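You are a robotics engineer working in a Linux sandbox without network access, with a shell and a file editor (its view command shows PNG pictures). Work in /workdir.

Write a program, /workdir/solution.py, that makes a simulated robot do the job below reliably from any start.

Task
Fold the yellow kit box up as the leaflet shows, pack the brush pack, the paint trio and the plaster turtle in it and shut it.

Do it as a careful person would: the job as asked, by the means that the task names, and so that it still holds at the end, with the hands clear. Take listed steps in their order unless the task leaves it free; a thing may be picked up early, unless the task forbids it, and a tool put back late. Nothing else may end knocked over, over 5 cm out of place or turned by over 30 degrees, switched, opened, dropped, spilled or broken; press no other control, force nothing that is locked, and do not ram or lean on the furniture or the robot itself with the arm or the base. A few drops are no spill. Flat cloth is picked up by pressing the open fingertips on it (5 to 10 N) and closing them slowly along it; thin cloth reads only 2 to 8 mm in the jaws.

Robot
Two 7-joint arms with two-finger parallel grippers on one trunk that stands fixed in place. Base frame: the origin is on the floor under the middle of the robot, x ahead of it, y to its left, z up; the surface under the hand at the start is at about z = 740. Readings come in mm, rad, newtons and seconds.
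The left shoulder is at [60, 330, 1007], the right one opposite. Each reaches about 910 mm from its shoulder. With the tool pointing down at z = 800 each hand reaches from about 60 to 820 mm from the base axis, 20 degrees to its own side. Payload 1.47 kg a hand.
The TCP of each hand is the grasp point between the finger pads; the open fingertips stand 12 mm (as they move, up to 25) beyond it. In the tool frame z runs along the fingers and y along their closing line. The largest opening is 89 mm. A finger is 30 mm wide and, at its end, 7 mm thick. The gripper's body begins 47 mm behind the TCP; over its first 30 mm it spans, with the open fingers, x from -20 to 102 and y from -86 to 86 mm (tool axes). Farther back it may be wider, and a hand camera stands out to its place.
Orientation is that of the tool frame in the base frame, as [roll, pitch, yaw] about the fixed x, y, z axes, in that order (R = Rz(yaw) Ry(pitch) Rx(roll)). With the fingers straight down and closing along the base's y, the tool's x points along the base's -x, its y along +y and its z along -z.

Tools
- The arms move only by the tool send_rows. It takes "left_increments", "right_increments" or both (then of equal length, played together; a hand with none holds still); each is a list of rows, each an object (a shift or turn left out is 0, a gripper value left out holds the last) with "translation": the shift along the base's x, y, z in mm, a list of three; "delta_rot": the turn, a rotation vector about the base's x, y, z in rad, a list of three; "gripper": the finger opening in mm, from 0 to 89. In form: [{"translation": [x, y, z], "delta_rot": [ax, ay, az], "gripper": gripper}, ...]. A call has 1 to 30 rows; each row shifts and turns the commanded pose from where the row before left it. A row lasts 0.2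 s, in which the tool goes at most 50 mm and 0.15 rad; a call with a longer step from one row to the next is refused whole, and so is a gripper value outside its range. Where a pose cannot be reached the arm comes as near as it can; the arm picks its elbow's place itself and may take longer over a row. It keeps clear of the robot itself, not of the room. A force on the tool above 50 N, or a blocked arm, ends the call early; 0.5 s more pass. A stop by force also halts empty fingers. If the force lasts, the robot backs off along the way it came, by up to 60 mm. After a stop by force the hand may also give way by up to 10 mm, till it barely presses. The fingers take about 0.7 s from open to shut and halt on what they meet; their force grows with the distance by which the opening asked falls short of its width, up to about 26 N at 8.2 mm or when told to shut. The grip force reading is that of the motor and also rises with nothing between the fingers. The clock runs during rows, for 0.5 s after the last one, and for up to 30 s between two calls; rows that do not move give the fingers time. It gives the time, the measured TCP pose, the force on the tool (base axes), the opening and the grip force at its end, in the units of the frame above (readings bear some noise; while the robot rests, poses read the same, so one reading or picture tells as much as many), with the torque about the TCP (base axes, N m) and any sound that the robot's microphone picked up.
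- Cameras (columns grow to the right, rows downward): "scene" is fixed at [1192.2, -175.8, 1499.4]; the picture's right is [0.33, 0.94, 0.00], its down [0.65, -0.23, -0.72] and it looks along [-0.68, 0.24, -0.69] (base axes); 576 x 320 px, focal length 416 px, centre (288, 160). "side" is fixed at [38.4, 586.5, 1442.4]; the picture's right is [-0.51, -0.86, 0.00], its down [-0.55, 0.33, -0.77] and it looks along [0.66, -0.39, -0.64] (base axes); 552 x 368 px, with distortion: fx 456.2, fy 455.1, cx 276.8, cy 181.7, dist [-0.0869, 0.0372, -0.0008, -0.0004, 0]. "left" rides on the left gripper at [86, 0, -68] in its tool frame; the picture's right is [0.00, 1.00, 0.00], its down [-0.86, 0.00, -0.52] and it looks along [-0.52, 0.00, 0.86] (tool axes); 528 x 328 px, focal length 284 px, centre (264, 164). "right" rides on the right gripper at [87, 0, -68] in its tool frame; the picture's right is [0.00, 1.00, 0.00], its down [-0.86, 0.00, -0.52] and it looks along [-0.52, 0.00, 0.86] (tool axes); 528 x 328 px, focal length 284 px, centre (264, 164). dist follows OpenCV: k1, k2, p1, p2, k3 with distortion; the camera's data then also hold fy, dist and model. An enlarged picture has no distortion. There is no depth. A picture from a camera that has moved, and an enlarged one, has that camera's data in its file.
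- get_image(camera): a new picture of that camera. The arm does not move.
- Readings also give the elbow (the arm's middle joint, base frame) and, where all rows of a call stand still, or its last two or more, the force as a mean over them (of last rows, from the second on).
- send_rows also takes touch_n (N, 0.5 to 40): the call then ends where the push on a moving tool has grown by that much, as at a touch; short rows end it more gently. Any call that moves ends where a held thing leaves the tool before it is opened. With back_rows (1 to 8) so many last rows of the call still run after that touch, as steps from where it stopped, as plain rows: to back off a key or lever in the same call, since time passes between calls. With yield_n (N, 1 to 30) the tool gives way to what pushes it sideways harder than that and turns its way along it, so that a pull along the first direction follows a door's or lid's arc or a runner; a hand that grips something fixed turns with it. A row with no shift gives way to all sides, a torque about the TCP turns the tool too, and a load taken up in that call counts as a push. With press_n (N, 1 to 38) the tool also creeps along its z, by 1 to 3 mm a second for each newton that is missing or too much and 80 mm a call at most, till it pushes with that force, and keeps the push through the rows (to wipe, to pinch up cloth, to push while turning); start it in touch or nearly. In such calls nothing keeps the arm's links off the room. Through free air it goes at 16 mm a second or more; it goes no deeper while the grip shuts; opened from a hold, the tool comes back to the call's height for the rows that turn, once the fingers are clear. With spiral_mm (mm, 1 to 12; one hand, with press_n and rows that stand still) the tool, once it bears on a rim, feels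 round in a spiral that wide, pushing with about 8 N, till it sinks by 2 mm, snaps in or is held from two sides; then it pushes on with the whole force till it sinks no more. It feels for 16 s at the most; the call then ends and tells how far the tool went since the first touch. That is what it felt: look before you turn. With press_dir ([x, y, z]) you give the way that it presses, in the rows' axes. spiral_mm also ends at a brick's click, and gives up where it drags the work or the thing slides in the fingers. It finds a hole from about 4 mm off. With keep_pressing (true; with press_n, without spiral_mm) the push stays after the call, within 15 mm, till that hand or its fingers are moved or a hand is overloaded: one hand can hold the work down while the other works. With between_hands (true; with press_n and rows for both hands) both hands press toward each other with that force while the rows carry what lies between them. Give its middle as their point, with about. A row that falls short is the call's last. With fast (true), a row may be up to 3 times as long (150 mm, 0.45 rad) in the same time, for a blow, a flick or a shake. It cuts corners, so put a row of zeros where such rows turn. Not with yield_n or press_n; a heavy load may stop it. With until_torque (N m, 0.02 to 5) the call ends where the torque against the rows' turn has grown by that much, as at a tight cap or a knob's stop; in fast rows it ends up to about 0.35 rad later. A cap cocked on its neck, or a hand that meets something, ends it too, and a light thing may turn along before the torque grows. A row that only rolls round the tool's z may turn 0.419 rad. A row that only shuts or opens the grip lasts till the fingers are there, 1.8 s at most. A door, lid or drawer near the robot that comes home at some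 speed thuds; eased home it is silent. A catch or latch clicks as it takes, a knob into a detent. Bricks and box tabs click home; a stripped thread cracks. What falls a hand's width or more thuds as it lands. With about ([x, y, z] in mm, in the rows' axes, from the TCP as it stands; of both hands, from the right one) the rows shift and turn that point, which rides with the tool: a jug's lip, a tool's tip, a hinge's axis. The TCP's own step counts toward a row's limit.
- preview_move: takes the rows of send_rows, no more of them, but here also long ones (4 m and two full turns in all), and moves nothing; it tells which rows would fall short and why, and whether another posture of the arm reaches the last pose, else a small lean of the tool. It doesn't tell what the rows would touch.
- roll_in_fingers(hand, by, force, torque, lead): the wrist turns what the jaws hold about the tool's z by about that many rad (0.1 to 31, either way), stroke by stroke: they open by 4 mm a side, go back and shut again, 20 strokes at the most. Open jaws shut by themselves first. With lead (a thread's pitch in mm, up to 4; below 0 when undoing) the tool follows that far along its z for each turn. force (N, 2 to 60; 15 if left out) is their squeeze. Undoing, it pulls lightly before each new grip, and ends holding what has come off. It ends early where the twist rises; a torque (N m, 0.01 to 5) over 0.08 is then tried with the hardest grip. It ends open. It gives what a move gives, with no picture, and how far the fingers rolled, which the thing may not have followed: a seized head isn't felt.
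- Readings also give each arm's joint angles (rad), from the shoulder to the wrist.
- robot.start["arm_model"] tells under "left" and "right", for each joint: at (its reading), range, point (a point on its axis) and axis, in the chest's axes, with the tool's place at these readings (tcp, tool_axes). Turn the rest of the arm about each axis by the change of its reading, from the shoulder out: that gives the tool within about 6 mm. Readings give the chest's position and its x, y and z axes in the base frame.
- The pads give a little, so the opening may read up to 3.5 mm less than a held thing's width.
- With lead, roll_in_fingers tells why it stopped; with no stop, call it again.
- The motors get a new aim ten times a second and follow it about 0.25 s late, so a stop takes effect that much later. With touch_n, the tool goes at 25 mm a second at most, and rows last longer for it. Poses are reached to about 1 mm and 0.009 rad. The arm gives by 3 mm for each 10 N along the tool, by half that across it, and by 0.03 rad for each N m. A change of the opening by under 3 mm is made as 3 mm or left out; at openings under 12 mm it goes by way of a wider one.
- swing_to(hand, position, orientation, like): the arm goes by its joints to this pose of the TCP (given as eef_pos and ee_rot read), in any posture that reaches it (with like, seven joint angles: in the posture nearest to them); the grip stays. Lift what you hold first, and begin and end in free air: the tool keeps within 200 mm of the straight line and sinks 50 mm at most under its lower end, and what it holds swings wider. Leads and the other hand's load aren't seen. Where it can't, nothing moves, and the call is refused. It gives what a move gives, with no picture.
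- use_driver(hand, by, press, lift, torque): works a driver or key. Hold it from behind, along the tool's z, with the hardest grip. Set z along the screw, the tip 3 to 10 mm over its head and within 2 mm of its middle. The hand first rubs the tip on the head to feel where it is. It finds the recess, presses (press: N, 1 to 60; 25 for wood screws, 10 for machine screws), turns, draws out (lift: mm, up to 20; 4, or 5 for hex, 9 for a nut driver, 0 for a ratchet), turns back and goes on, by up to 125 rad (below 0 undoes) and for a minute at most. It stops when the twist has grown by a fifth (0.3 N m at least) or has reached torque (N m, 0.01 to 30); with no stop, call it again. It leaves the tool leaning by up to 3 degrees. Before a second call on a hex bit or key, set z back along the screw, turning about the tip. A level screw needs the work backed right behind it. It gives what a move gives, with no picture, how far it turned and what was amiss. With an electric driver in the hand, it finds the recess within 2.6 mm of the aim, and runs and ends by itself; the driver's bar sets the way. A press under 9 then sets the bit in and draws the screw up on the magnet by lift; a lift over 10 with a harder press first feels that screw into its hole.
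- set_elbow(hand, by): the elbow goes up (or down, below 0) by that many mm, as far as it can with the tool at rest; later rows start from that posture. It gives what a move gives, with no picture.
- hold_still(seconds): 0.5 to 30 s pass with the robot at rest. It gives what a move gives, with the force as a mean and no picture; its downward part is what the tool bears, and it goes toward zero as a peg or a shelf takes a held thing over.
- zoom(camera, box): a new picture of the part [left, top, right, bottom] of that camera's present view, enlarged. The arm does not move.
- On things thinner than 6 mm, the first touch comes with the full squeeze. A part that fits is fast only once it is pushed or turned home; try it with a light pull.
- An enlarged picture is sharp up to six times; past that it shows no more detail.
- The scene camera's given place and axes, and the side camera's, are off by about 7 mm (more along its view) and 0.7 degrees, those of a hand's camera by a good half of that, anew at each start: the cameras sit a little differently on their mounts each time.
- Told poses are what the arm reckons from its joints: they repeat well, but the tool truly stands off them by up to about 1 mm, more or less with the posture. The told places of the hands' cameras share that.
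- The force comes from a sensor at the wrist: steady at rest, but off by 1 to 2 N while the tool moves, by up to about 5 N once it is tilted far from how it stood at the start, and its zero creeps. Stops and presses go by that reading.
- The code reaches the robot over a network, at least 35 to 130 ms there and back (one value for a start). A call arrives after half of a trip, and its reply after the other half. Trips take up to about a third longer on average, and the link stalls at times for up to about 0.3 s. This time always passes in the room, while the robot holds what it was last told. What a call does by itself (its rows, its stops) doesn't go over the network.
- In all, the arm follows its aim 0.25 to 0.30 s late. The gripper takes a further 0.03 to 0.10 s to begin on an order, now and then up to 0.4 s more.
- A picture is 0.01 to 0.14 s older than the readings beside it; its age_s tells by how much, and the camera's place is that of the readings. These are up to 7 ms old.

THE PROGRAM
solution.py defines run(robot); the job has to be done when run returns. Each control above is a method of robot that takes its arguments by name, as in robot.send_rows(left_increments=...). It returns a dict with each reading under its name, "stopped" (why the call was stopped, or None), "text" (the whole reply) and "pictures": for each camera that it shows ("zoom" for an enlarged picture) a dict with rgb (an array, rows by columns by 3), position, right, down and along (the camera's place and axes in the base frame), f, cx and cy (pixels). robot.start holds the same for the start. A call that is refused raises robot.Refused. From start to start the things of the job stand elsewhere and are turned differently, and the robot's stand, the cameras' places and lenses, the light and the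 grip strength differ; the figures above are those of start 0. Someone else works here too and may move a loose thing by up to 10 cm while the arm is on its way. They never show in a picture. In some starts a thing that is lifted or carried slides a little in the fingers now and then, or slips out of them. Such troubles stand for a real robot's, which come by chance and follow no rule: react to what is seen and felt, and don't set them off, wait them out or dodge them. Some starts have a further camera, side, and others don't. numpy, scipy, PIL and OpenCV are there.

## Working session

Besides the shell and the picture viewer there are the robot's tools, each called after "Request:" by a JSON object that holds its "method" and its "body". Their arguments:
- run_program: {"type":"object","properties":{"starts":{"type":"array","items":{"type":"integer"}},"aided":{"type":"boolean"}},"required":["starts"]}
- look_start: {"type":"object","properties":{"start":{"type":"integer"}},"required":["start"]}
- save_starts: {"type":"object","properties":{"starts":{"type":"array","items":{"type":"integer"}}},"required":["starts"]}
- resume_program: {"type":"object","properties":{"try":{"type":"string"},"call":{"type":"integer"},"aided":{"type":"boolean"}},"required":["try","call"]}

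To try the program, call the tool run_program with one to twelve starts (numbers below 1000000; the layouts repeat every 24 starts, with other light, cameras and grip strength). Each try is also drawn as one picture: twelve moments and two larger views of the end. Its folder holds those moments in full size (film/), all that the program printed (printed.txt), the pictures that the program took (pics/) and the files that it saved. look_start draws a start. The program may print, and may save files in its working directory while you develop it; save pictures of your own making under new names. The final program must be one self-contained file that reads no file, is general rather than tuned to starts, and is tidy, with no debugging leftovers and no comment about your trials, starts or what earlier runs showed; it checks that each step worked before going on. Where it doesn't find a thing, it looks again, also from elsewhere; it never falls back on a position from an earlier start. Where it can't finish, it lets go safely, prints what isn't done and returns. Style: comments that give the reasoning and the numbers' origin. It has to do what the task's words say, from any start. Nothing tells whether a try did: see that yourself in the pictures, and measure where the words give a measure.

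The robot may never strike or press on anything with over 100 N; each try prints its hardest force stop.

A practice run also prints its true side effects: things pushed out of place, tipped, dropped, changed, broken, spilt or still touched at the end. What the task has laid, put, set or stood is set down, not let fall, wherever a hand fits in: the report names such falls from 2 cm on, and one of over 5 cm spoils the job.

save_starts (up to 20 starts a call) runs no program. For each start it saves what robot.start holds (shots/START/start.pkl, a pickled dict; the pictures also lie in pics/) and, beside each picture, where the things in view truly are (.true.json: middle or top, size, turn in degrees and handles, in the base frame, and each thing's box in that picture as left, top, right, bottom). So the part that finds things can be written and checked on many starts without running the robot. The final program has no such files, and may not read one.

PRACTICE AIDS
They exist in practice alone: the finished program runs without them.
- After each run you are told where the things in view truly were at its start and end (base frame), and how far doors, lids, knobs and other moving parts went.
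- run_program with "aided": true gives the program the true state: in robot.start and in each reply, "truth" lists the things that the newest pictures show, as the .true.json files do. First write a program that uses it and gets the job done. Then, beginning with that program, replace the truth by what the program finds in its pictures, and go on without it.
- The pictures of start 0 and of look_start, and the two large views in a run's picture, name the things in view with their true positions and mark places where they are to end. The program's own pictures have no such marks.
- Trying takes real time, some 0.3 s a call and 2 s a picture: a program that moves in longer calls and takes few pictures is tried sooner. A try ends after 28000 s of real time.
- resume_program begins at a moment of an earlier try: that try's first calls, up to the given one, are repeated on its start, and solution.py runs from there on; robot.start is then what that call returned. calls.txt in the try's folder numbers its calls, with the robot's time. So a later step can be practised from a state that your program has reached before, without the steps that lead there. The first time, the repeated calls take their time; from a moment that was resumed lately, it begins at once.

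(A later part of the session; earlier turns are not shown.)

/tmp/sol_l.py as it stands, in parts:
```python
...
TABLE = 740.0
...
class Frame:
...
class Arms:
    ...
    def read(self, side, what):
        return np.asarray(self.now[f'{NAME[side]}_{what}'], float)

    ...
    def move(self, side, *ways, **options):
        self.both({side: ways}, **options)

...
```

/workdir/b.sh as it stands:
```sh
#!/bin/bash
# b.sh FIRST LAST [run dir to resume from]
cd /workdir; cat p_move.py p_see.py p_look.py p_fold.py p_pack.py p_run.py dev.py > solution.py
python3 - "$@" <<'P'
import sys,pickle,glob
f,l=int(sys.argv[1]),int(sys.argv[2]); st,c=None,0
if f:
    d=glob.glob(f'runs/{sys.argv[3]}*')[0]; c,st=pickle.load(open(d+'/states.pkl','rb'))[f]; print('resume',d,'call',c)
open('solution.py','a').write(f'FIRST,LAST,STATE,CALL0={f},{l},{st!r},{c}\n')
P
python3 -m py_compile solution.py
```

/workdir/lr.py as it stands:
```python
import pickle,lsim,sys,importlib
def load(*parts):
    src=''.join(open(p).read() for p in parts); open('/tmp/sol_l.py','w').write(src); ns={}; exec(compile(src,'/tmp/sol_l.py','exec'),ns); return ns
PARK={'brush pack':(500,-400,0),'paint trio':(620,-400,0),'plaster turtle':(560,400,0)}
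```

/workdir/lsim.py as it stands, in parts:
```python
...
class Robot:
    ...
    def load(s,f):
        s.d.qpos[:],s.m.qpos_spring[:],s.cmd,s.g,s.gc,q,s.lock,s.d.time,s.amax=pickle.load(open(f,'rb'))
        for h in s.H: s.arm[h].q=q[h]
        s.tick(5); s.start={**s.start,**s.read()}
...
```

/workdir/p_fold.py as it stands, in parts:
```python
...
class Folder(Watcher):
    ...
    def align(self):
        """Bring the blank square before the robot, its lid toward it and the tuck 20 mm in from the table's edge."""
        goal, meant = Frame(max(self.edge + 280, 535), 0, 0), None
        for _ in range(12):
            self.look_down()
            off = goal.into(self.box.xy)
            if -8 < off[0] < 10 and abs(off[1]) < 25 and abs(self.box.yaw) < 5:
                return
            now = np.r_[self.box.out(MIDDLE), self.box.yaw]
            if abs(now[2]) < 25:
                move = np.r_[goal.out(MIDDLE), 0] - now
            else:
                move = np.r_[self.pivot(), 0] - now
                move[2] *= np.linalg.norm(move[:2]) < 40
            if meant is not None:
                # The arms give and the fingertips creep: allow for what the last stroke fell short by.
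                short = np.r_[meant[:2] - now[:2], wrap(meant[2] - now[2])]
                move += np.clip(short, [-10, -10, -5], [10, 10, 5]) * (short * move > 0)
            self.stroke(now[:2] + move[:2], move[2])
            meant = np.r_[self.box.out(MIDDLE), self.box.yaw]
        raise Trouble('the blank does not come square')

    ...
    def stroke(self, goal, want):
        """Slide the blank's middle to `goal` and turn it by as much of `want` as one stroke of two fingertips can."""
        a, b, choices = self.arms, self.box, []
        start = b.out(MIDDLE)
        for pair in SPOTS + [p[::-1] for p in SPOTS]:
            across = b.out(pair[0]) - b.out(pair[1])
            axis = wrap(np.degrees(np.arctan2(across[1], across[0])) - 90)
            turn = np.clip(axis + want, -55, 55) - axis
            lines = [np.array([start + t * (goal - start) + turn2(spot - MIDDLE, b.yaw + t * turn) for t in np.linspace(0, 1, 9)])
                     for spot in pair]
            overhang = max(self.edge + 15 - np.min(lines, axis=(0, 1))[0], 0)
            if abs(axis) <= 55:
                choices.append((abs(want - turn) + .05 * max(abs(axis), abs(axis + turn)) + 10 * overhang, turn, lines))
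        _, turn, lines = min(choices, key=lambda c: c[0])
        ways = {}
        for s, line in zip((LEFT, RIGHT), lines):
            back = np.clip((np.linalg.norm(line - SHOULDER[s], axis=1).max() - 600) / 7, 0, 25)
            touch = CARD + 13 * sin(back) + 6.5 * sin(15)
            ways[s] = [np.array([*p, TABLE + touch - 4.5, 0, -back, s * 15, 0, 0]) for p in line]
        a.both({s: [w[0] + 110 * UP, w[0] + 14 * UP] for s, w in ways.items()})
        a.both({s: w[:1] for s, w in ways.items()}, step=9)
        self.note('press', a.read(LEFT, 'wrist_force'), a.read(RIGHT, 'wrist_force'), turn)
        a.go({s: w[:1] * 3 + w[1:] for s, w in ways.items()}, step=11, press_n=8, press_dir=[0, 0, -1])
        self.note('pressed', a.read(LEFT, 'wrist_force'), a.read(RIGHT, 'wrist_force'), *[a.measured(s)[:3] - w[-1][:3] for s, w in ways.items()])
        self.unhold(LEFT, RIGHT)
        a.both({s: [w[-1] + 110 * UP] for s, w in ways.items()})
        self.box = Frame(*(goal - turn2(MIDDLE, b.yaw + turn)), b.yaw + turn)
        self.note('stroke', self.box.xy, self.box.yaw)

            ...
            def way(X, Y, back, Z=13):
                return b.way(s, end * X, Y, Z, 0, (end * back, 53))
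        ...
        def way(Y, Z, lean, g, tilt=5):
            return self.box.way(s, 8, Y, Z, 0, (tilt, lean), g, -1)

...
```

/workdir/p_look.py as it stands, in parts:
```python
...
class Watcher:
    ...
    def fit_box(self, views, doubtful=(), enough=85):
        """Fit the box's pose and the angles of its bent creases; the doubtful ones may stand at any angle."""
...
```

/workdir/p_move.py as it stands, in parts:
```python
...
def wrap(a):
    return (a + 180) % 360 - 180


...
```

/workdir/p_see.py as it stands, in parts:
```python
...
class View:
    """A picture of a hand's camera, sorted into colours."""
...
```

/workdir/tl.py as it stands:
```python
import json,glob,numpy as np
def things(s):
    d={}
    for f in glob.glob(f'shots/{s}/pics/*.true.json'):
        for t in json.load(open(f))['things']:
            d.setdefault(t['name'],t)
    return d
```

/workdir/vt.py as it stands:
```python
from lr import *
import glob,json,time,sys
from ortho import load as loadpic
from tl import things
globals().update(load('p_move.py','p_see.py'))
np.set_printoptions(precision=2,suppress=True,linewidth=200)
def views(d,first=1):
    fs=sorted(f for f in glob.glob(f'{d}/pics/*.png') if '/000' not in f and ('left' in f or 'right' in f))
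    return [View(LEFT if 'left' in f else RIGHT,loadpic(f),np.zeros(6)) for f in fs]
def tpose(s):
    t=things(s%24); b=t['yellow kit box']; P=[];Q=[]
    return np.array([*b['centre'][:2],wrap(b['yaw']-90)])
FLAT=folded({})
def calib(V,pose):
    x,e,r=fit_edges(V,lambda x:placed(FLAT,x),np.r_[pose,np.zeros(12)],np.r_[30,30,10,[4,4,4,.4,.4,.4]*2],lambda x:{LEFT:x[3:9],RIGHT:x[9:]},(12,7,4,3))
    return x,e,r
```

Request:
{"method": "run_program", "body": {"starts": [76,112,73], "aided": true}}

```text
start 76: the program ran to its end; ended at 150 s after 93 calls; force stops 0; side effects: none; picture: runs/064_start76/film.png
truly, at the start (base frame, mm): yellow kit box middle [510.0, -16.0, 741.0], turned -129.0 degrees; brush pack middle [445.0, -342.0, 748.0], turned 70.0 degrees; yellow kit box inside top [513.0, -18.0, 742.0], turned -129.0 degrees; paint trio middle [587.0, -387.0, 749.0], turned 108.0 degrees; plaster turtle middle [535.0, 275.0, 749.0], turned 120.0 degrees; yellow kit box front wall middle [448.0, 34.0, 741.0], turned to 0.0 degrees (shut 90.0, open 0.0); yellow kit box left front ear middle [518.0, 120.0, 741.0], turned to -0.0 degrees (shut 90.0, open 0.0); yellow kit box left outer wall middle [584.0, 77.0, 741.0], turned to -0.0 degrees (shut 90.0, open 0.0); yellow kit box right front ear middle [379.0, -53.0, 741.0], turned to -0.0 degrees (shut 90.0, open 0.0); yellow kit box left wall top middle [603.0, 101.0, 741.0], turned to 0.0 degrees (shut 90.0, open 0.0); yellow kit box left inner wall middle [622.0, 124.0, 741.0], turned to 0.0 degrees (shut 90.0, open 0.0); yellow kit box back wall middle [572.0, -66.0, 741.0], turned to -0.0 degrees (shut 90.0, open 0.0); yellow kit box right outer wall middle [435.0, -109.0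, 741.0], turned to -0.0 degrees (shut 90.0, open 0.0); yellow kit box left back ear middle [640.0, 22.0, 741.0], turned to 0.0 degrees (shut 90.0, open 0.0); yellow kit box right wall top middle [416.0, -132.0, 741.0], turned to 0.0 degrees (shut 90.0, open 0.0); yellow kit box right inner wall middle [397.0, -155.0, 741.0], turned to 0.0 degrees (shut 90.0, open 0.0)
truly, at the end (base frame, mm): yellow kit box middle [580.0, -3.0, 741.0], turned 90.0 degrees; brush pack middle [470.0, -308.0, 748.0], turned -180.0 degrees; yellow kit box inside top [576.0, -3.0, 742.0], turned 90.0 degrees; paint trio middle [587.0, -387.0, 749.0], turned 108.0 degrees; plaster turtle middle [548.0, 328.0, 749.0], turned -180.0 degrees; yellow kit box left wall top middle [579.0, -153.0, 741.0], turned to 0.9 degrees (shut 90.0, open 0.0); yellow kit box right wall top middle [581.0, 146.0, 741.0], turned to 0.6 degrees (shut 90.0, open 0.0); yellow kit box left outer wall middle [579.0, -122.0, 741.0], turned to -0.0 degrees (shut 90.0, open 0.0); yellow kit box right outer wall middle [581.0, 116.0, 741.0], turned to -0.0 degrees (shut 90.0, open 0.0); yellow kit box right inner wall middle [581.0, 176.0, 741.0], turned to 0.0 degrees (shut 90.0, open 0.0); yellow kit box left back ear middle [501.0, -114.0, 741.0], turned to 0.2 degrees (shut 90.0, open 0.0); yellow kit box left inner wall middle [579.0, -182.0, 742.0], turned to 0.0 degrees (shut 90.0, open 0.0); yellow kit box right back ear middle [502.0, 108.0, 741.0], turned to 0.4 degrees (shut 90.0, open 0.0); yellow kit box left front ear middle [658.0, -115.0, 741.0], turned to 0.1 degrees (shut 90.0, open 0.0); yellow kit box right front ear middle [659.0, 107.0, 741.0], turned to 0.3 degrees (shut 90.0, open 0.0);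 yellow kit box left lid wing middle [419.0, -106.0, 741.0], turned to 0.3 degrees (shut 90.0, open 0.0)
truly, parts that move: yellow kit box front wall turns from 90 (shut) to 0 (open) degrees: 0 at the start, -0.3 to 0.3 on the way, 0.3 at the end; yellow kit box left front ear turns from 90 (shut) to 0 (open) degrees: -0 at the start, -0.1 to 0.1 on the way, 0.1 at the end; yellow kit box left outer wall turns from 90 (shut) to 0 (open) degrees: -0 at the start, -0 to -0 on the way, -0 at the end; yellow kit box right front ear turns from 90 (shut) to 0 (open) degrees: -0 at the start, -0 to 0.4 on the way, 0.3 at the end; yellow kit box left wall top turns from 90 (shut) to 0 (open) degrees: 0 at the start, 0 to 0.9 on the way, 0.9 at the end; yellow kit box left inner wall turns from 90 (shut) to 0 (open) degrees: 0 at the start, 0 to 0 on the way, 0 at the end; yellow kit box back wall turns from 90 (shut) to 0 (open) degrees: -0 at the start, -0 to 0.1 on the way, 0.1 at the end; yellow kit box right outer wall turns from 90 (shut) to 0 (open) degrees: -0 at the start, -0 to -0 on the way, -0 at the end
DONE t 149.1

start 112: the program ran to its end; ended at 174 s after 120 calls; force stops 0; side effects: none; picture: runs/064_start112/film.png
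truly, at the start (base frame, mm): yellow kit box middle [406.0, -30.0, 741.0], turned -116.0 degrees; brush pack middle [619.0, -242.0, 748.0], turned 68.0 degrees; yellow kit box inside top [410.0, -32.0, 742.0], turned -116.0 degrees; paint trio middle [474.0, -299.0, 749.0], turned -92.0 degrees; plaster turtle middle [383.0, 315.0, 749.0], turned -20.0 degrees; yellow kit box left inner wall middle [486.0, 130.0, 741.0], turned to 0.0 degrees (shut 90.0, open 0.0); yellow kit box left wall top middle [473.0, 104.0, 741.0], turned to 0.0 degrees (shut 90.0, open 0.0); yellow kit box left front ear middle [386.0, 104.0, 741.0], turned to -0.0 degrees (shut 90.0, open 0.0); yellow kit box left outer wall middle [459.0, 77.0, 741.0], turned to -0.0 degrees (shut 90.0, open 0.0); yellow kit box left back ear middle [526.0, 35.0, 741.0], turned to 0.0 degrees (shut 90.0, open 0.0); yellow kit box right back ear middle [427.0, -164.0, 741.0], turned to 0.0 degrees (shut 90.0, open 0.0); yellow kit box front wall middle [335.0, 5.0, 741.0], turned to 0.0 degrees (shut 90.0, open 0.0); yellow kit box right inner wall middle [327.0, -190.0, 741.0], turned to 0.0 degrees (shut 90.0, open 0.0); yellow kit box right wall top middle [340.0, -164.0, 741.0], turned to 0.0 degrees (shut 90.0, open 0.0); yellow kit box right outer wall middle [353.0, -137.0, 741.0], turned to -0.0 degrees (shut 90.0, open 0.0); yellow kit box right lid wing middle [504.0, -194.0, 741.0], turned to 0.0 degrees (shut 90.0, open 0.0)
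truly, at the end (base frame, mm): yellow kit box middle [537.0, -4.0, 741.0], turned 89.0 degrees; brush pack middle [559.0, -436.0, 748.0], turned -180.0 degrees; yellow kit box inside top [533.0, -4.0, 742.0], turned 89.0 degrees; paint trio middle [556.0, -359.0, 749.0], turned 0.0 degrees; plaster turtle middle [383.0, 315.0, 749.0], turned -20.0 degrees; yellow kit box left wall top middle [535.0, -153.0, 741.0], turned to 0.7 degrees (shut 90.0, open 0.0); yellow kit box left outer wall middle [536.0, -123.0, 741.0], turned to -0.0 degrees (shut 90.0, open 0.0); yellow kit box right wall top middle [538.0, 145.0, 741.0], turned to 0.8 degrees (shut 90.0, open 0.0); yellow kit box left back ear middle [457.0, -114.0, 741.0], turned to 0.4 degrees (shut 90.0, open 0.0); yellow kit box right outer wall middle [538.0, 115.0, 741.0], turned to -0.0 degrees (shut 90.0, open 0.0); yellow kit box right inner wall middle [538.0, 175.0, 741.0], turned to 0.1 degrees (shut 90.0, open 0.0); yellow kit box left inner wall middle [535.0, -183.0, 741.0], turned to 0.0 degrees (shut 90.0, open 0.0); yellow kit box right back ear middle [459.0, 108.0, 741.0], turned to 0.3 degrees (shut 90.0, open 0.0); yellow kit box left front ear middle [614.0, -116.0, 741.0], turned to 0.2 degrees (shut 90.0, open 0.0); yellow kit box right front ear middle [616.0, 106.0, 741.0], turned to 0.2 degrees (shut 90.0, open 0.0); yellow kit box left lid wing middle [376.0, -106.0, 741.0], turned to 0.3 degrees (shut 90.0, open 0.0)
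truly, parts that move: yellow kit box left inner wall turns from 90 (shut) to 0 (open) degrees: 0 at the start, 0 to 0 on the way, 0 at the end; yellow kit box left wall top turns from 90 (shut) to 0 (open) degrees: 0 at the start, 0 to 0.7 on the way, 0.7 at the end; yellow kit box left front ear turns from 90 (shut) to 0 (open) degrees: -0 at the start, -0.1 to 0.2 on the way, 0.2 at the end; yellow kit box left outer wall turns from 90 (shut) to 0 (open) degrees: -0 at the start, -0 to 0.1 on the way, -0 at the end; yellow kit box left back ear turns from 90 (shut) to 0 (open) degrees: 0 at the start, 0 to 0.4 on the way, 0.4 at the end; yellow kit box right back ear turns from 90 (shut) to 0 (open) degrees: 0 at the start, 0 to 0.3 on the way, 0.3 at the end; yellow kit box front wall turns from 90 (shut) to 0 (open) degrees: 0 at the start, -0.5 to 0.2 on the way, 0.2 at the end; yellow kit box right inner wall turns from 90 (shut) to 0 (open) degrees: 0 at the start, 0 to 0.1 on the way, 0.1 at the end
DONE t 173.7

start 73: the program ran to its end; ended at 106 s after 70 calls; force stops 0; side effects: none; picture: runs/064_start73/film.png
truly, at the start (base frame, mm): yellow kit box middle [593.0, 106.0, 741.0], turned 157.0 degrees; brush pack middle [586.0, -363.0, 748.0], turned -113.0 degrees; yellow kit box inside top [591.0, 102.0, 742.0], turned 157.0 degrees; paint trio middle [623.0, -197.0, 749.0], turned 176.0 degrees; plaster turtle middle [536.0, 336.0, 749.0], turned -46.0 degrees; yellow kit box right inner wall middle [428.0, 176.0, 741.0], turned to -0.0 degrees (shut 90.0, open 0.0); yellow kit box right wall top middle [455.0, 164.0, 741.0], turned to -0.0 degrees (shut 90.0, open 0.0); yellow kit box right outer wall middle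 [483.0, 152.0, 741.0], turned to -0.0 degrees (shut 90.0, open 0.0); yellow kit box right front ear middle [521.0, 221.0, 741.0], turned to -0.0 degrees (shut 90.0, open 0.0); yellow kit box right back ear middle [460.0, 77.0, 741.0], turned to 0.0 degrees (shut 90.0, open 0.0); yellow kit box tuck flap middle [501.0, -110.0, 741.0], turned to -0.0 degrees (shut 90.0, open 0.0); yellow kit box right lid wing middle [435.0, -2.0, 741.0], turned to 0.0 degrees (shut 90.0, open 0.0); yellow kit box front wall middle [624.0, 179.0, 741.0], turned to 0.0 degrees (shut 90.0, open 0.0); yellow kit box lid middle [531.0, -41.0, 741.0], turned to -0.0 degrees (shut 90.0, open 0.0); yellow kit box back wall middle [561.0, 32.0, 741.0], turned to -0.0 degrees (shut 90.0, open 0.0); yellow kit box left lid wing middle [625.0, -82.0, 741.0], turned to 0.0 degrees (shut 90.0, open 0.0)
truly, at the end (base frame, mm): yellow kit box middle [725.0, 3.0, 741.0], turned 91.0 degrees; brush pack middle [581.0, -358.0, 748.0], turned -119.0 degrees; yellow kit box inside top [721.0, 3.0, 742.0], turned 91.0 degrees; paint trio middle [686.0, -387.0, 749.0], turned -180.0 degrees; plaster turtle middle [536.0, 336.0, 749.0], turned -46.0 degrees; yellow kit box right wall top middle [723.0, 152.0, 741.0], turned to 0.6 degrees (shut 90.0, open 0.0); yellow kit box left outer wall middle [726.0, -116.0, 741.0], turned to -0.0 degrees (shut 90.0, open 0.0); yellow kit box left wall top middle [726.0, -146.0, 741.0], turned to 0.4 degrees (shut 90.0, open 0.0); yellow kit box left back ear middle [647.0, -109.0, 741.0], turned to 0.2 degrees (shut 90.0, open 0.0); yellow kit box right outer wall middle [724.0, 122.0, 741.0], turned to -0.0 degrees (shut 90.0, open 0.0); yellow kit box right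 inner wall middle [723.0, 182.0, 741.0], turned to 0.0 degrees (shut 90.0, open 0.0); yellow kit box left inner wall middle [726.0, -176.0, 741.0], turned to 0.0 degrees (shut 90.0, open 0.0); yellow kit box right back ear middle [645.0, 113.0, 741.0], turned to 0.4 degrees (shut 90.0, open 0.0); yellow kit box left front ear middle [804.0, -107.0, 741.0], turned to 0.2 degrees (shut 90.0, open 0.0); yellow kit box right front ear middle [802.0, 115.0, 741.0], turned to 0.1 degrees (shut 90.0, open 0.0); yellow kit box left lid wing middle [566.0, -102.0, 741.0], turned to 0.4 degrees (shut 90.0, open 0.0)
truly, parts that move: yellow kit box right inner wall turns from 90 (shut) to 0 (open) degrees: -0 at the start, -0 to -0 on the way, 0 at the end; yellow kit box right wall top turns from 90 (shut) to 0 (open) degrees: -0 at the start, -0 to 0.6 on the way, 0.6 at the end; yellow kit box right outer wall turns from 90 (shut) to 0 (open) degrees: -0 at the start, -0 to -0 on the way, -0 at the end; yellow kit box right front ear turns from 90 (shut) to 0 (open) degrees: -0 at the start, -0 to 0.1 on the way, 0.1 at the end; yellow kit box right back ear turns from 90 (shut) to 0 (open) degrees: 0 at the start, 0 to 0.4 on the way, 0.4 at the end; yellow kit box tuck flap turns from 90 (shut) to 0 (open) degrees: -0 at the start, -0 to 0.2 on the way, 0.2 at the end; yellow kit box right lid wing turns from 90 (shut) to 0 (open) degrees: 0 at the start, 0 to 0.3 on the way, 0.3 at the end; yellow kit box front wall turns from 90 (shut) to 0 (open) degrees: 0 at the start, 0 to 0 on the way, -0 at the end
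DONE t 105.3
```

```bash
cd /workdir; for s in 76 112 73; do sed -n '/== 2/,$p' runs/064_start$s/notes.txt | grep -v " stroke " | cut -c1-150; done
```

```text
== 2 squaring the blank (call 49)
52 t81 seen [510.6 -16.7 141.2] ERR[ 0.6 -0.7  0.2] moved[-0.2  0.4 -0. ]  n=324 stray=0.001 |  box=510,-16,0,141,0
54 t86 press [-1.7  1.5  7.4] [-2.6 -0.9  7. ] 0.0 |  box=510,-16,0,141,0
55 t88 pressed [ 3.1 -1.9  8.7] [ 2.6 -2.9  7.6] [ 3.9 -1.   3.4] [ 4.8 -0.9  3.3] |  box=473,21,0,141,0
60 t92 seen [471.2  21.4 141.4] ERR[ 1.2 -0.6  0.4] moved[ 9.9 -4.9  0.2]  n=321 stray=0.001 |  box=470,22,0,141,0
62 t96 press [-1.3  1.   7.8] [-0.7 -1.5  6.1] -106.4 |  box=471,22,0,142,0
64 t106 pressed [-2.5  2.4  9.1] [ 2.1 -1.4  5.4] [-0.1  0.2  3.5] [ 2.7 -0.3  2.6] |  box=511,28,0,71,0
69 t111 seen [511.6  27.4  71.3] ERR[ 0.6 -0.6  0.3] moved[-6.8 -1.5 36.3]  n=329 stray=0.002 |  box=511,28,0,71,0
71 t114 press [-1.3  1.8  6.3] [-2.9 -0.7  7.8] -76.3 |  box=511,28,0,71,0
72 t120 pressed [-2.2  2.9  6.4] [ 2.  -0.7  6.1] [ 0.4 -0.   2.4] [ 0.5 -0.3  3.1] |  box=503,43,0,29,0
77 t127 seen [504.1  41.7  29.5] ERR[ 1.1 -1.3  0.5] moved[-21.7  35.3  34.5]  n=359 stray=0.002 |  box=503,43,0,29,0
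79 t131 press [-3.   1.9  7.7] [-1.3 -0.8  5. ] -34.5 |  box=503,43,0,29,0
80 t136 pressed [-2.6  1.4  7. ] [1.8 1.8 6.2] [-0.5  1.8  3.2] [3.8 2.5 3. ] |  box=540,-2,0,6,0
85 t139 seen [540.2  -3.7   6. ] ERR[ 1.2 -0.7 -0. ] moved[-5.6  9.9 11. ]  n=358 stray=0.001 |  box=539,-3,0,6,0
87 t143 press [-1.8  1.4  4.9] [-1.2 -0.4  4.3] -11.0 |  box=539,-3,0,6,0
88 t146 pressed [-3.3 -0.4  8. ] [-3.  -0.7  8.6] [ 0.2 -0.2  3.3] [0.5 0.4 2.9] |  box=580,-3,0,0,0
93 t149 seen [581.2  -4.1  -0.3] ERR[ 1.2 -1.1 -0.3] moved[-8.2 -0.5  4.7]  n=357 stray=0.002 |  box=580,-3,0,0,0
== 2 squaring the blank (call 49)
52 t79 seen [407.4 -29.5 153.5] ERR[ 1.4  0.5 -0.5] moved[-0.3  0.1 -0.1]  n=345 stray=0.000 |  box=406,-30,0,154,0
54 t83 press [-1.1  1.8  6.8] [-2.2  0.1  7.7] 0.0 |  box=407,-30,0,154,0
55 t86 pressed [ 1.3 -3.1  7.9] [ 2.7 -2.3  7.6] [ 2.4 -1.1  3.4] [ 3.2 -1.8  3.4] |  box=389,11,0,153,0
60 t89 seen [388.4  12.2 153.5] ERR[ 1.4  0.2 -0.5] moved[ 6.  -6.5 -0. ]  n=347 stray=0.001 |  box=387,12,0,154,0
62 t92 press [-2.3  2.4  7.4] [-1.3 -1.   7. ] -76.9 |  box=387,12,0,154,0
63 t98 pressed [-1.4  2.2  6. ] [ 3.1 -2.6  7.5] [0.7 0.4 3.9] [ 2.2 -0.1  3.1] |  box=417,24,0,113,0
68 t102 seen [417.6  24.6 112.9] ERR[ 0.6  0.6 -0.1] moved[ -6.2 -22.8  36.3]  n=287 stray=0.001 |  box=417,24,0,113,0
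70 t105 press [-2.5  1.5  6.6] [-2.8 -0.6  8.9] -36.3 |  box=417,24,0,113,0
71 t109 pressed [-1.   3.   7.2] [ 0.4 -3.2  7.4] [1.1 1.7 3. ] [ 0.6 -1.   2. ] |  box=425,40,0,89,0
76 t113 seen [425.7  40.8  88.6] ERR[ 0.7  0.8 -0.4] moved[  6.  -10.1  12.1]  n=325 stray=0.001 |  box=425,40,0,89,0
78 t116 press [-2.9  1.7 10.1] [-1.  -1.2  6.2] -93.6 |  box=425,40,0,89,0
80 t124 pressed [-1.4  2.2  4.8] [ 0.8 -1.5  8.3] [0.1 0.8 2.1] [2.  0.7 3.2] |  box=351,87,0,56,0
85 t128 seen [323.3   7.4 -57.4] ERR[ -26.7  -79.6 -113.4] moved[-128.5    1.   -52.4]  n=58 stray=0.016 |  box=350,87,0,56,0
88 t130 seen [351.2  87.7  55.8] ERR[ 1.2  0.7 -0.2] moved[ 1.2 -0.3 -1.2]  n=364 stray=0.001 |  box=350,87,0,56,0
90 t133 press [-5.   1.9 14.7] [-3.5 -2.8 12.3] 0.0 |  box=350,87,0,56,0
91 t137 pressed [-1.6  1.7  5.1] [-2.7  1.5  7.7] [1.  0.4 3.7] [-0.5  0.8  3.4] |  box=444,30,0,56,0
96 t140 seen [445.5  30.4  56.5] ERR[1.5 0.4 0.5] moved[-8.   5.6  0.6]  n=376 stray=0.001 |  box=444,30,0,56,0
98 t143 press [-3.9  1.3 11.6] [-3.2 -0.7 10.4] -57.1 |  box=444,30,0,56,0
99 t148 pressed [-3.2  2.   6.6] [ 1.6 -0.8  5.7] [-0.2  0.3  2. ] [1.1 0.8 3.6] |  box=437,35,0,28,0
104 t151 seen [438.1  35.2  27.9] ERR[ 1.1  0.2 -0.1] moved[-23.9  35.6  28.5]  n=382 stray=0.001 |  box=437,35,0,28,0
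106 t155 press [-4.2  2.4 11. ] [-1.4 -0.9  6.1] -32.9 |  box=437,35,0,28,0
107 t159 pressed [-2.5  1.7  6.8] [2.9 3.  8. ] [-0.2  0.4  3. ] [4.1 2.6 3.2] |  box=462,-5,0,7,0
112 t163 seen [462.7  -4.7   7.1] ERR[0.7 1.3 0.1] moved[-9.1  8.9 12.1]  n=387 stray=0.002 |  box=462,-6,0,7,0
114 t166 press [-2.4  0.4  7.9] [-1.9 -2.3 10. ] -12.1 |  box=462,-5,0,7,0
115 t170 pressed [-4.3  1.2 10. ] [-1.1  0.1  6.4] [-0.3  0.4  3.1] [0.3 0.2 3.4] |  box=537,-4,0,-1,0
120 t174 seen [537.8  -3.6  -0.6] ERR[0.8 0.4 0.4] moved[-7.   0.   4.4]  n=355 stray=0.002 |  box=537,-4,0,-1,0
== 2 squaring the blank (call 43)
46 t67 seen [591.9 105.4  67.2] ERR[-1.1 -0.6  0.2] moved[-1.   0.4  0.2]  n=349 stray=0.001 |  box=593,106,0,67,0
48 t70 press [-1.5  0.5  6.1] [-1.1 -1.4  3.8] 0.0 |  box=593,106,0,67,0
49 t73 pressed [-2.3  2.9  7.7] [-2.4  2.   7.9] [0.2 3.  3. ] [1.2 3.2 2.4] |  box=645,48,0,68,0
54 t78 seen [644.   46.1  67.6] ERR[-1.  -0.9 -0.4] moved[-4.3  7.4  0.4]  n=363 stray=0.001 |  box=645,47,0,68,0
56 t82 press [-0.9  0.4  3.9] [-1.5 -0.5  4.5] -68.0 |  box=645,47,0,67,0
57 t88 pressed [-2.   2.5  8.1] [ 1.8 -2.1  7.7] [1.8 2.  3.1] [3.4 0.1 3.1] |  box=677,-5,0,13,0
62 t92 seen [673.1  -8.   12.9] ERR[-0.9 -1.  -0.1] moved[-4.9 -0.4 13.3]  n=386 stray=0.001 |  box=674,-7,0,13,0
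64 t97 press [-1.9  0.8  4.7] [-1.5 -0.4  4. ] -17.9 |  box=674,-7,0,13,0
65 t101 pressed [-3.7 -0.5  7.9] [-2.7 -2.1  7.6] [-0.  -0.5  3.1] [ 2.7 -1.   2.8] |  box=725,3,0,1,0
70 t105 seen [724.2   2.6   0.5] ERR[-0.8 -0.4 -0.5] moved[-11.5  -3.8   5.5]  n=404 stray=0.002 |  box=725,3,0,1,0
```

```bash
cd /workdir && python3 - <<'E'
s=open('p_fold.py').read()
s=s.replace('''            ways[s] = [np.array([*p, TABLE + touch - 4.5, 0, -back, s * 15, 0, 0]) for p in line]
''','''            ways[s] = [Frame(*p, az).way(s, 0, 0, touch - 4, 0, (-back, 15)) for p, az in zip(line, np.linspace(-.5, .5, 9) * turn)]
''')
s=s.replace('''            self.stroke(now[:2] + move[:2], move[2])''','''            self.stroke(now[:2] + move[:2], np.clip(move[2], -60, 60))''')
open('p_fold.py','w').write(s)
E
./b.sh 2 2 064_start112
```

```text
resume runs/064_start112 call 49
```

Request:
{"method": "resume_program", "body": {"try": "064_start112", "call": 49, "aided": true}}

```text
start 112: the program ran to its end; ended at 144 s after 43 calls; force stops 0; side effects: none; picture: runs/065_start112/film.png
truly, at the start (base frame, mm): yellow kit box middle [406.0, -30.0, 741.0], turned -116.0 degrees; brush pack middle [619.0, -242.0, 748.0], turned 68.0 degrees; yellow kit box inside top [410.0, -32.0, 742.0], turned -116.0 degrees; paint trio middle [474.0, -299.0, 749.0], turned -92.0 degrees; plaster turtle middle [383.0, 315.0, 749.0], turned -20.0 degrees; yellow kit box left inner wall middle [486.0, 130.0, 741.0], turned to 0.0 degrees (shut 90.0, open 0.0); yellow kit box left wall top middle [473.0, 104.0, 741.0], turned to 0.0 degrees (shut 90.0, open 0.0); yellow kit box left front ear middle [386.0, 104.0, 741.0], turned to -0.0 degrees (shut 90.0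, open 0.0); yellow kit box left outer wall middle [459.0, 77.0, 741.0], turned to -0.0 degrees (shut 90.0, open 0.0); yellow kit box left back ear middle [526.0, 35.0, 741.0], turned to 0.0 degrees (shut 90.0, open 0.0); yellow kit box right back ear middle [427.0, -164.0, 741.0], turned to 0.0 degrees (shut 90.0, open 0.0); yellow kit box front wall middle [335.0, 5.0, 741.0], turned to 0.0 degrees (shut 90.0, open 0.0); yellow kit box right inner wall middle [327.0, -190.0, 741.0], turned to 0.0 degrees (shut 90.0, open 0.0); yellow kit box right wall top middle [340.0, -164.0, 741.0], turned to 0.0 degrees (shut 90.0, open 0.0); yellow kit box right outer wall middle [353.0, -137.0, 741.0], turned to -0.0 degrees (shut 90.0, open 0.0); yellow kit box right lid wing middle [504.0, -194.0, 741.0], turned to 0.0 degrees (shut 90.0, open 0.0)
truly, at the end (base frame, mm): yellow kit box middle [529.0, 2.0, 741.0], turned 87.0 degrees; brush pack middle [559.0, -436.0, 748.0], turned -180.0 degrees; yellow kit box inside top [525.0, 2.0, 742.0], turned 87.0 degrees; paint trio middle [556.0, -359.0, 749.0], turned 0.0 degrees; plaster turtle middle [383.0, 315.0, 749.0], turned -20.0 degrees; yellow kit box left wall top middle [521.0, -147.0, 741.0], turned to 1.0 degrees (shut 90.0, open 0.0); yellow kit box left outer wall middle [523.0, -117.0, 741.0], turned to -0.0 degrees (shut 90.0, open 0.0); yellow kit box left inner wall middle [519.0, -177.0, 742.0], turned to 0.0 degrees (shut 90.0, open 0.0); yellow kit box right back ear middle [456.0, 117.0, 741.0], turned to 0.2 degrees (shut 90.0, open 0.0); yellow kit box right wall top middle [537.0, 151.0, 741.0], turned to 0.8 degrees (shut 90.0, open 0.0); yellow kit box right outer wall middle [535.0, 121.0,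 741.0], turned to -0.0 degrees (shut 90.0, open 0.0); yellow kit box left back ear middle [445.0, -105.0, 741.0], turned to 0.2 degrees (shut 90.0, open 0.0); yellow kit box right inner wall middle [538.0, 181.0, 741.0], turned to 0.0 degrees (shut 90.0, open 0.0); yellow kit box left front ear middle [601.0, -113.0, 741.0], turned to 0.1 degrees (shut 90.0, open 0.0); yellow kit box right lid wing middle [374.0, 113.0, 741.0], turned to 0.2 degrees (shut 90.0, open 0.0); yellow kit box right front ear middle [613.0, 109.0, 741.0], turned to 0.1 degrees (shut 90.0, open 0.0)
truly, parts that move: yellow kit box left inner wall turns from 90 (shut) to 0 (open) degrees: 0 at the start, 0 to 0 on the way, 0 at the end; yellow kit box left wall top turns from 90 (shut) to 0 (open) degrees: 0 at the start, 0 to 1 on the way, 1 at the end; yellow kit box left front ear turns from 90 (shut) to 0 (open) degrees: -0 at the start, -0.1 to 0.1 on the way, 0.1 at the end; yellow kit box left outer wall turns from 90 (shut) to 0 (open) degrees: -0 at the start, -0 to -0 on the way, -0 at the end; yellow kit box left back ear turns from 90 (shut) to 0 (open) degrees: 0 at the start, 0 to 0.2 on the way, 0.2 at the end; yellow kit box right back ear turns from 90 (shut) to 0 (open) degrees: 0 at the start, 0 to 0.2 on the way, 0.2 at the end; yellow kit box front wall turns from 90 (shut) to 0 (open) degrees: 0 at the start, 0 to 0.1 on the way, 0.1 at the end; yellow kit box right inner wall turns from 90 (shut) to 0 (open) degrees: 0 at the start, 0 to 0 on the way, 0 at the end
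DONE t 144.2
```

```bash
cd /workdir; sed -n '/== 2/,$p' runs/065*/notes.txt | grep -v " stroke " | cut -c1-150
```

```text
== 2 squaring the blank (call 49)
52 t79 seen [407.4 -29.5 153.5] ERR[ 1.4  0.5 -0.5] moved[-0.2  0.1 -0. ]  n=345 stray=0.000 |  box=406,-30,0,154,0
54 t83 press [-0.9  0.9  5.2] [-1.5  0.1  6.3] 0.0 |  box=407,-30,0,154,0
55 t86 pressed [ 1.8 -3.3  8.9] [ 2.4 -2.4  7.4] [ 3.  -1.6  2.7] [ 3.7 -2.4  2.9] |  box=389,10,0,154,0
60 t90 seen [388.8  12.  153.6] ERR[ 0.8 -0.  -0.4] moved[ 6.4 -6.7  0.1]  n=344 stray=0.001 |  box=388,12,0,154,0
62 t94 press [-1.9  0.9  6.2] [-1.3  0.   5.4] -60.0 |  box=388,12,0,154,0
63 t100 pressed [-1.7  2.7  6.3] [ 3.1 -1.8  7.2] [-0.3  0.7  2.9] [3.1 0.4 3. ] |  box=413,43,0,101,0
68 t105 seen [413.6  43.6 101.1] ERR[0.6 0.6 0.1] moved[ 2.7 -5.   7.5]  n=317 stray=0.001 |  box=413,43,0,101,0
70 t108 press [-2.2  1.9 10.2] [-1.7 -0.1  5.6] -60.0 |  box=413,43,0,101,0
71 t114 pressed [-2.3  1.2  6.9] [ 3.9 -0.2  8.9] [-0.   0.9  3.1] [4.6 0.4 3. ] |  box=443,29,0,53,0
76 t119 seen [442.6  29.9  52.7] ERR[ 0.6  0.9 -0.3] moved[-0.9  2.3 11.5]  n=361 stray=0.001 |  box=442,29,0,53,0
78 t123 press [-1.3  0.6  5.2] [-0.2 -0.7  4.7] -57.7 |  box=442,29,0,53,0
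79 t127 pressed [-3.2  1.5  7.2] [3.6 1.7 8.3] [0.  1.1 2.8] [4.6 0.8 2.6] |  box=463,3,0,7,0
84 t132 seen [462.8   3.4   6.9] ERR[ 0.8  0.4 -0.1] moved[ 1.   3.5 11.9]  n=358 stray=0.000 |  box=462,3,0,7,0
86 t135 press [-1.8  0.7  6.1] [-2.  -0.8  6.7] -11.9 |  box=462,3,0,7,0
87 t140 pressed [-3.3  0.9  8.8] [-3.5 -0.8  8.6] [-0.5  0.8  2.6] [-0.6 -0.2  2.8] |  box=529,2,0,-3,0
92 t144 seen [530.2   2.1  -3.1] ERR[ 1.2  0.1 -0.1] moved[-5.7  0.6  1.9]  n=357 stray=0.002 |  box=529,2,0,-3,0
```

```bash
cd /workdir && sed -n '/== 5/,/== 6/p' runs/063_start79/notes.txt | cut -c1-250; grep -h "packed" runs/06[0-3]*/notes.txt | awk '{$1="";$2="";print}' | cut -c1-70 | sort | head -50; grep -h -A3 " shut " runs/06[0-3]*/notes.txt | grep seen | grep -o "lid=[0-9]*" | paste - -; cat vt3.py | head -30
```

```text
== 5 locking the first side wall (call 209)
211 t374 seen [515.2   3.8   3.9] ERR[7.2 1.8 1.9] moved[6.9 0.8 3. ] Li=1 Lfe=90 Lbe=90 Rfe=90 Rbe=91 front=97 back=100 tuck=24 lid=-17 n=151 stray=0.020 | front=91 back=91 Lfe=92 Rfe=90 Rbe=89 box=508,2,0,2,0
213 t379 down -0.3 [-0.2 -0.5  2.1] | front=91 back=91 Lfe=92 Lbe=87 Rfe=90 Rbe=89 box=508,2,0,2,0
214 t380 at edge -1.0 [-1.3  4.2  5.7] | front=91 back=91 Lfe=92 Lbe=87 Rfe=90 Rbe=89 box=508,2,0,2,0
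215 t384 lifting [-2.2  4.5  5.1] | front=91 back=91 Lfe=92 Lt=10 Li=44 Rfe=90 Rbe=89 box=508,1,0,2,0
217 t388 stood [-0.9  0.8  0.4] | front=91 back=91 Lfe=92 Lbe=87 Lo=12 Lt=13 Li=44 Rfe=90 Rbe=89 box=508,1,0,2,0
218 t390 pinched [-1.  -5.5 -0.1] 3.2 | front=91 back=91 Lfe=92 Lbe=87 Lo=11 Lt=26 Li=41 Rfe=90 Rbe=89 box=508,1,0,2,0
219 t392 outer up [-4.4  0.4 -1.7] | front=91 back=90 Lfe=92 Lbe=89 Lo=87 Lt=2 Rfe=90 Rbe=89 box=508,2,0,2,0
220 t394 open [-0.9  0.3  0.5] | front=91 back=90 Lfe=92 Lbe=89 Lo=86 Lt=10 Li=17 Rfe=90 Rbe=89 box=508,2,0,2,0
221 t394 over 86 [-0.5 -0.2  0.3] | front=91 Lfe=92 Lbe=89 Lo=89 Lt=10 Li=17 Rfe=90 Rbe=89 box=508,2,0,2,0
222 t395 over 80 [-0.2  2.   0.9] | front=91 back=90 Lfe=92 Lo=90 Lt=18 Li=26 Rfe=90 Rbe=89 box=508,2,0,2,0
223 t396 over 74 [-0.5  2.2  2.9] | front=91 back=90 Lfe=92 Lbe=90 Lo=90 Lt=42 Li=35 Rfe=90 Rbe=89 box=508,2,0,2,0
224 t397 over 68 [ 0.  -0.3  2.6] | front=91 back=90 Lfe=92 Lbe=90 Lo=90 Lt=65 Li=35 Rfe=90 Rbe=89 box=508,2,0,2,0
225 t398 over 63 [-0.3 -0.5  3.6] | front=91 back=90 Lfe=92 Lbe=90 Lo=90 Lt=87 Li=34 Rfe=90 Rbe=89 box=508,2,0,2,0
226 t399 over 59 [-0.8 -1.1  3.2] | front=91 back=90 Lfe=90 Lbe=89 Lo=89 Lt=100 Li=37 Rfe=90 Rbe=89 box=508,2,0,2,0
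227 t400 over 57 [-0.9 -1.2  2. ] | front=91 back=90 Lfe=90 Lbe=89 Lo=89 Lt=100 Li=49 Rfe=90 Rbe=89 box=508,2,0,2,0
229 t404 behind [-0.6 -0.2  0.1] | front=91 back=90 Lfe=89 Lbe=88 Lo=50 Lt=56 Li=26 Rfe=90 Rbe=89 box=508,2,0,2,0
230 t406 upright [-0.9  0.5  0.6] | front=91 back=90 Lfe=89 Lbe=89 Lo=87 Lt=56 Li=26 Rfe=90 Rbe=89 box=508,2,0,2,0
231 t407 narrow [-0.2  0.1  0.1] | front=91 back=90 Lfe=91 Lbe=89 Lo=86 Lt=56 Li=26 Rfe=90 Rbe=89 box=508,2,0,2,0
232 t410 rolled [-0.1 -1.4  0.5] | front=91 back=90 Lfe=89 Lbe=89 Lo=89 Lt=99 Li=46 Rfe=90 Rbe=89 box=508,2,0,2,0
233 t412 tilted [ 1.3 -1.8 -2.9] | front=91 back=90 Lfe=89 Lbe=89 Lo=89 Lt=100 Li=64 Rfe=90 Rbe=89 box=508,1,1,2,1
234 t415 palm 18 14 [-2.   0.  15.4] 17.6  | front=91 back=90 Lfe=90 Lbe=90 Lo=90 Lt=93 Li=72 Rfe=90 Rbe=89 box=507,1,0,2,0
235 t417 palm 22.1 0 [ 1.3 -4.3  6.5] 7.2  | front=91 back=90 Lfe=90 Lbe=90 Lo=90 Lt=74 Li=106 Rfe=90 Rbe=89 box=508,1,0,2,0
   HEARD 236 click, click
236 t420 palm 9.1 0 [ 1.3 -4.1 19. ] 7.2 click, click | front=91 back=90 Lfe=90 Lbe=90 Lo=90 Lt=89 Li=92 Rfe=90 Rbe=89 box=508,1,0,3,0
239 t424 locked click, click | front=91 back=90 Lfe=90 Lo=90 Lt=90 Li=90 Rfe=90 Rbe=89 box=508,1,0,3,0
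242 t428 seen [506.8   2.7   1.5] ERR[-1.2  1.7 -1.5] moved[-8.4 -1.1 -2.4] Rfe=90 Rbe=91 front=92 back=96 tuck=12 lid=-9 n=135 stray=0.004 | front=91 back=90 Rfe=90 Rbe=89 box=508,1,0,3,0
== 6 locking the second side wall (call 244)
  packed brush pack [20.6 16.3] 90.5 True true [522.0, 20.0, 750.0] 93
  packed brush pack [21.7 16.7] 90.1 True true [530.0, 17.0, 750.0] -8
  packed brush pack [21.7 18.1] 90.4 True true [461.0, 21.0, 750.0] 91
  packed brush pack [21.8 19.3] 89.9 True true [527.0, 21.0, 750.0] 90
  packed brush pack [21.9 16.9] 90.0 True true [527.0, 18.0, 750.0] 92
  packed brush pack [22.1 18.8] 90.6 True true [523.0, 28.0, 750.0] -8
  packed brush pack [22.5 17. ] 90.5 True true [528.0, 17.0, 750.0] -8
  packed brush pack [22.5 18.4] 90.2 True true [522.0, 20.0, 750.0] 92
  packed brush pack [22.8 18.7] 91.4 True true [529.0, 21.0, 750.0] -8
  packed brush pack [22.8 19.5] 89.8 True true [523.0, 25.0, 750.0] -8
  packed brush pack [23.5 17.7] 90.3 True true [528.0, 19.0, 750.0] -8
  packed brush pack [23.5 19.5] 90.5 True true [525.0, 30.0, 750.0] 92
  packed paint trio [ -11.4 -102.1] -26.9 False true [492.0, -57.0, 75
  packed paint trio [ -8.7 -57.6] -16.9 True true [493.0, -56.0, 751.0
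  packed paint trio [ -9.7 -52. ] 168.3 True true [431.0, -51.0, 751.0
  packed paint trio [ -9.9 -54. ] -5.3 True true [499.0, -56.0, 751.0]
  packed paint trio [ 0.4 -126.7] -10.3 False true [492.0, -57.0, 750.
  packed paint trio [ 32. -121.5] -25.6 False true [539.0, -118.0, 750
  packed paint trio [ 9. -168.8] -13.8 False true [492.0, -57.0, 750.0
  packed paint trio [-10.6 -54.6] 174.4 True true [494.0, -47.0, 751.0
  packed paint trio [-11.2 -50.8] 1.5 True true [494.0, -45.0, 751.0] 
  packed paint trio [-11.2 -53.1] -6.8 True true [497.0, -54.0, 751.0]
  packed paint trio [-11.4 -54.4] 174.1 True true [495.0, -53.0, 751.0
  packed paint trio [-11.5 -52.4] 173.5 True true [493.0, -50.0, 751.0
  packed paint trio [-12.2 -51.4] 0.7 True true [493.0, -49.0, 751.0] 
  packed paint trio [-13.5 -53.2] 173.0 True true [495.0, -54.0, 751.0
  packed paint trio [-14. -50.4] 0.9 True true [495.0, -52.0, 751.0] 1
  packed paint trio [-19. -56.] -3.9 True true [447.0, 48.0, 760.0] -1
  packed plaster turtle [-15. 14.] -180.0 True true [482.0, 17.0, 751.
  packed plaster turtle [-15.1 13.8] 178.2 True true [487.0, 17.0, 751
  packed plaster turtle [-15.2 16.4] 179.9 True true [484.0, 20.0, 751
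  packed plaster turtle [-15.3 14. ] 179.8 True true [484.0, 17.0, 751
  packed plaster turtle [-15.6 12.4] -179.8 True true [420.0, 114.0, 7
  packed plaster turtle [-15.6 14.3] -179.8 True true [478.0, 17.0, 75
  packed plaster turtle [-15.6 14.5] 177.3 True true [479.0, 15.0, 751
  packed plaster turtle [-15.7 14.4] 180.0 True true [478.0, 21.0, 751
  packed plaster turtle [-16.1 11.9] 179.7 True true [480.0, 24.0, 751
  packed plaster turtle [-16.1 13.4] -0.9 True true [477.0, 24.0, 751.
  packed plaster turtle [190.5 426.3] 76.1 False true [696.0, 480.0, 7
  packing the plaster turtle ['<lambda>:1290', 'pack:1223'] Trouble('t
  packing the plaster turtle ['<lambda>:1290', 'pack:1223'] Trouble('t
lid=87	lid=91
lid=87	lid=91
lid=89	lid=91
lid=86	lid=91
lid=87	lid=91
lid=87	lid=91
lid=87	lid=91
lid=87	lid=91
lid=86	lid=91
lid=80	lid=81
from vt import *
cal=pickle.load(open('/tmp/cal.pkl','rb')); ims=[]
E=[350,450,350,400,300,400,400,350,350,350,400,350,400,350,300,350,250,350,400,350,400,300,450,400]
for d in sorted(glob.glob('runs/055*')):
    s=int(d.split('start')[1]); V=views(d); x=cal[s]
    for v in V: v.correct({LEFT:x[3:9],RIGHT:x[9:]}[v.side])
    t=plan(V[:6],'table'); y=plan(V[:6],'yellow'); w=plan(V[:6],'white')
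    im=np.zeros(t.shape+(3,),'u1'); im[w]=(255,255,255); im[y]=(0,200,240); im[t]=(60,140,60)
    im[footprint(placed(FLAT,x[:3]))>0]//=2
    im=np.ascontiguousarray(im.transpose(1,0,2)[::-1,::-1]); cv2.putText(im,f'{s} e{E[s%24]}',(3,14),0,.5,(0,0,255)); ims.append(im)
    for X in range(200,1100,100): im[237-(X-150)//4,::6]=(255,0,255)
cv2.imwrite('v/a.png',np.vstack([np.hstack(ims[i:i+4]) for i in range(0,12,4)]))
```

```bash
cd /workdir && cat vt.py | head -30; cat > vf.py <<'E'
# offline: refit every 'seen' of some runs with the present fit_box
import sys,glob,pickle,json,time,numpy as np,cv2
exec(''.join(open(f).read() for f in ('p_move.py','p_see.py','p_look.py')))
SH={'front wall':'front','back wall':'back','lid':'lid','tuck flap':'tuck'}
for _n,_s in (('right',1),('left',-1)):
    for _k,_v in {'front ear':'front ear','back ear':'back ear','outer wall':'outer','wall top':'top','inner wall':'inner','lid wing':'wing'}.items(): SH[f'{_n} {_k}']=(_v,_s)
def pic(f):
    j=json.load(open(f[:-4]+'.json')); j={k:np.array(v) if isinstance(v,list) else v for k,v in j.items()}; j['rgb']=cv2.imread(f)[...,::-1].copy(); return j
def cases(pre):
    for d in sorted(sum([glob.glob(f'runs/{p}*') for p in pre],[])):
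        try: S=pickle.load(open(d+'/seen.pkl','rb'))
        except Exception: continue
        calls=[int(l.split()[0]) for l in open(d+'/calls.txt') if 'get_image' in l]
        fs=[f for f in sorted(glob.glob(d+'/pics/*.png'),key=lambda f:int(f.split('/')[-1].split('_')[0])) if '/000_' not in f]
        if len(calls)!=len(fs): print('skip',d,len(calls),len(fs)); continue
        m=dict(zip(calls,fs))
        for e in S:
            if e['creases'] and 'yellow kit box' in e['truth']: yield d,e,[m[e['n']-len(e['sides'])+1+i] for i in range(len(e['sides']))]
class W(Watcher):
    def __init__(s): pass
    def note(s,*a): s.last=a
if __name__=='__main__':
    out=[];t0=time.time()
    for d,e,fs in cases(sys.argv[1:]):
        w=W(); w.box=Frame(*e['first'][:3]); w.bent=dict(zip(e['creases'],e['first'][3:])); w.locked=e['locked']
        ok=w.fit_box([View(s,pic(f),e['fix'][s]) for s,f in zip(e['sides'],fs)],e['doubt'])
        b=e['truth']['yellow kit box']; err=np.r_[w.box.xy-b['centre'][:2],wrap(w.box.yaw-b['yaw']+90)]
        ang={SH[k]:w.bent[SH[k]]-v['now'] for k,v in e['truth'].items() if k in SH and SH[k] in w.bent}
        worst=max(ang,key=lambda k:abs(ang[k])) if ang else None
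        out.append((np.hypot(*err[:2]),abs(err[2]),max([abs(ang[k]) for k in ang if k in e['doubt']],default=0),ok))
        if out[-1][0]>3.8 or out[-1][1]>1.5 or out[-1][2]>6 or not ok: print(d[5:],e['n'],err.round(1),ok,w.last[-2:],worst,round(ang.get(worst,0)),e['doubt'],flush=True)
    o=np.array(out); print(len(o),'mean',o.mean(0).round(2),'p95',np.percentile(o,95,axis=0).round(1),'s/fit',(time.time()-t0)/len(o))
E
timeout 560 python3 vf.py 061 063
```

```text
from lr import *
import glob,json,time,sys
from ortho import load as loadpic
from tl import things
globals().update(load('p_move.py','p_see.py'))
np.set_printoptions(precision=2,suppress=True,linewidth=200)
def views(d,first=1):
    fs=sorted(f for f in glob.glob(f'{d}/pics/*.png') if '/000' not in f and ('left' in f or 'right' in f))
    return [View(LEFT if 'left' in f else RIGHT,loadpic(f),np.zeros(6)) for f in fs]
def tpose(s):
    t=things(s%24); b=t['yellow kit box']; P=[];Q=[]
    return np.array([*b['centre'][:2],wrap(b['yaw']-90)])
FLAT=folded({})
def calib(V,pose):
    x,e,r=fit_edges(V,lambda x:placed(FLAT,x),np.r_[pose,np.zeros(12)],np.r_[30,30,10,[4,4,4,.4,.4,.4]*2],lambda x:{LEFT:x[3:9],RIGHT:x[9:]},(12,7,4,3))
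    return x,e,r
061_start72 204 [-1.5 -1.2  0.4] True (162, np.float64(0.0043921663006528085)) ('back ear', -1) 12 (('front ear', -1), ('back ear', -1))
061_start72 267 [-10.7  -0.6  -0.5] False (73, np.float64(0.00775755068266446)) lid -11 ()
061_start84 162 [ 0.2 -2.9 -0.1] True (160, np.float64(0.0011336853724753125)) ('back ear', -1) 12 (('front ear', -1), ('back ear', -1))
063_start105 211 [-3.1  2.4 -0.9] True (155, np.float64(0.009604373684016105)) lid -9 (('inner', 1),)
063_start78 192 [-1.1 -1.2 -0.5] True (166, np.float64(0.00032891490971285727)) ('front ear', -1) -27 (('front ear', -1), ('back ear', -1))
063_start79 211 [7.2 1.8 1.9] False (151, np.float64(0.020008336807002917)) lid -17 (('inner', 1),)
063_start83 306 [-5.4 -4.7 12.9] False (117, np.float64(0.022227433376325354)) lid -19 ()
359 mean [1.76 0.33 0.84 0.99] p95 [3.  0.7 2.9 1. ] s/fit 0.261767455794353
```

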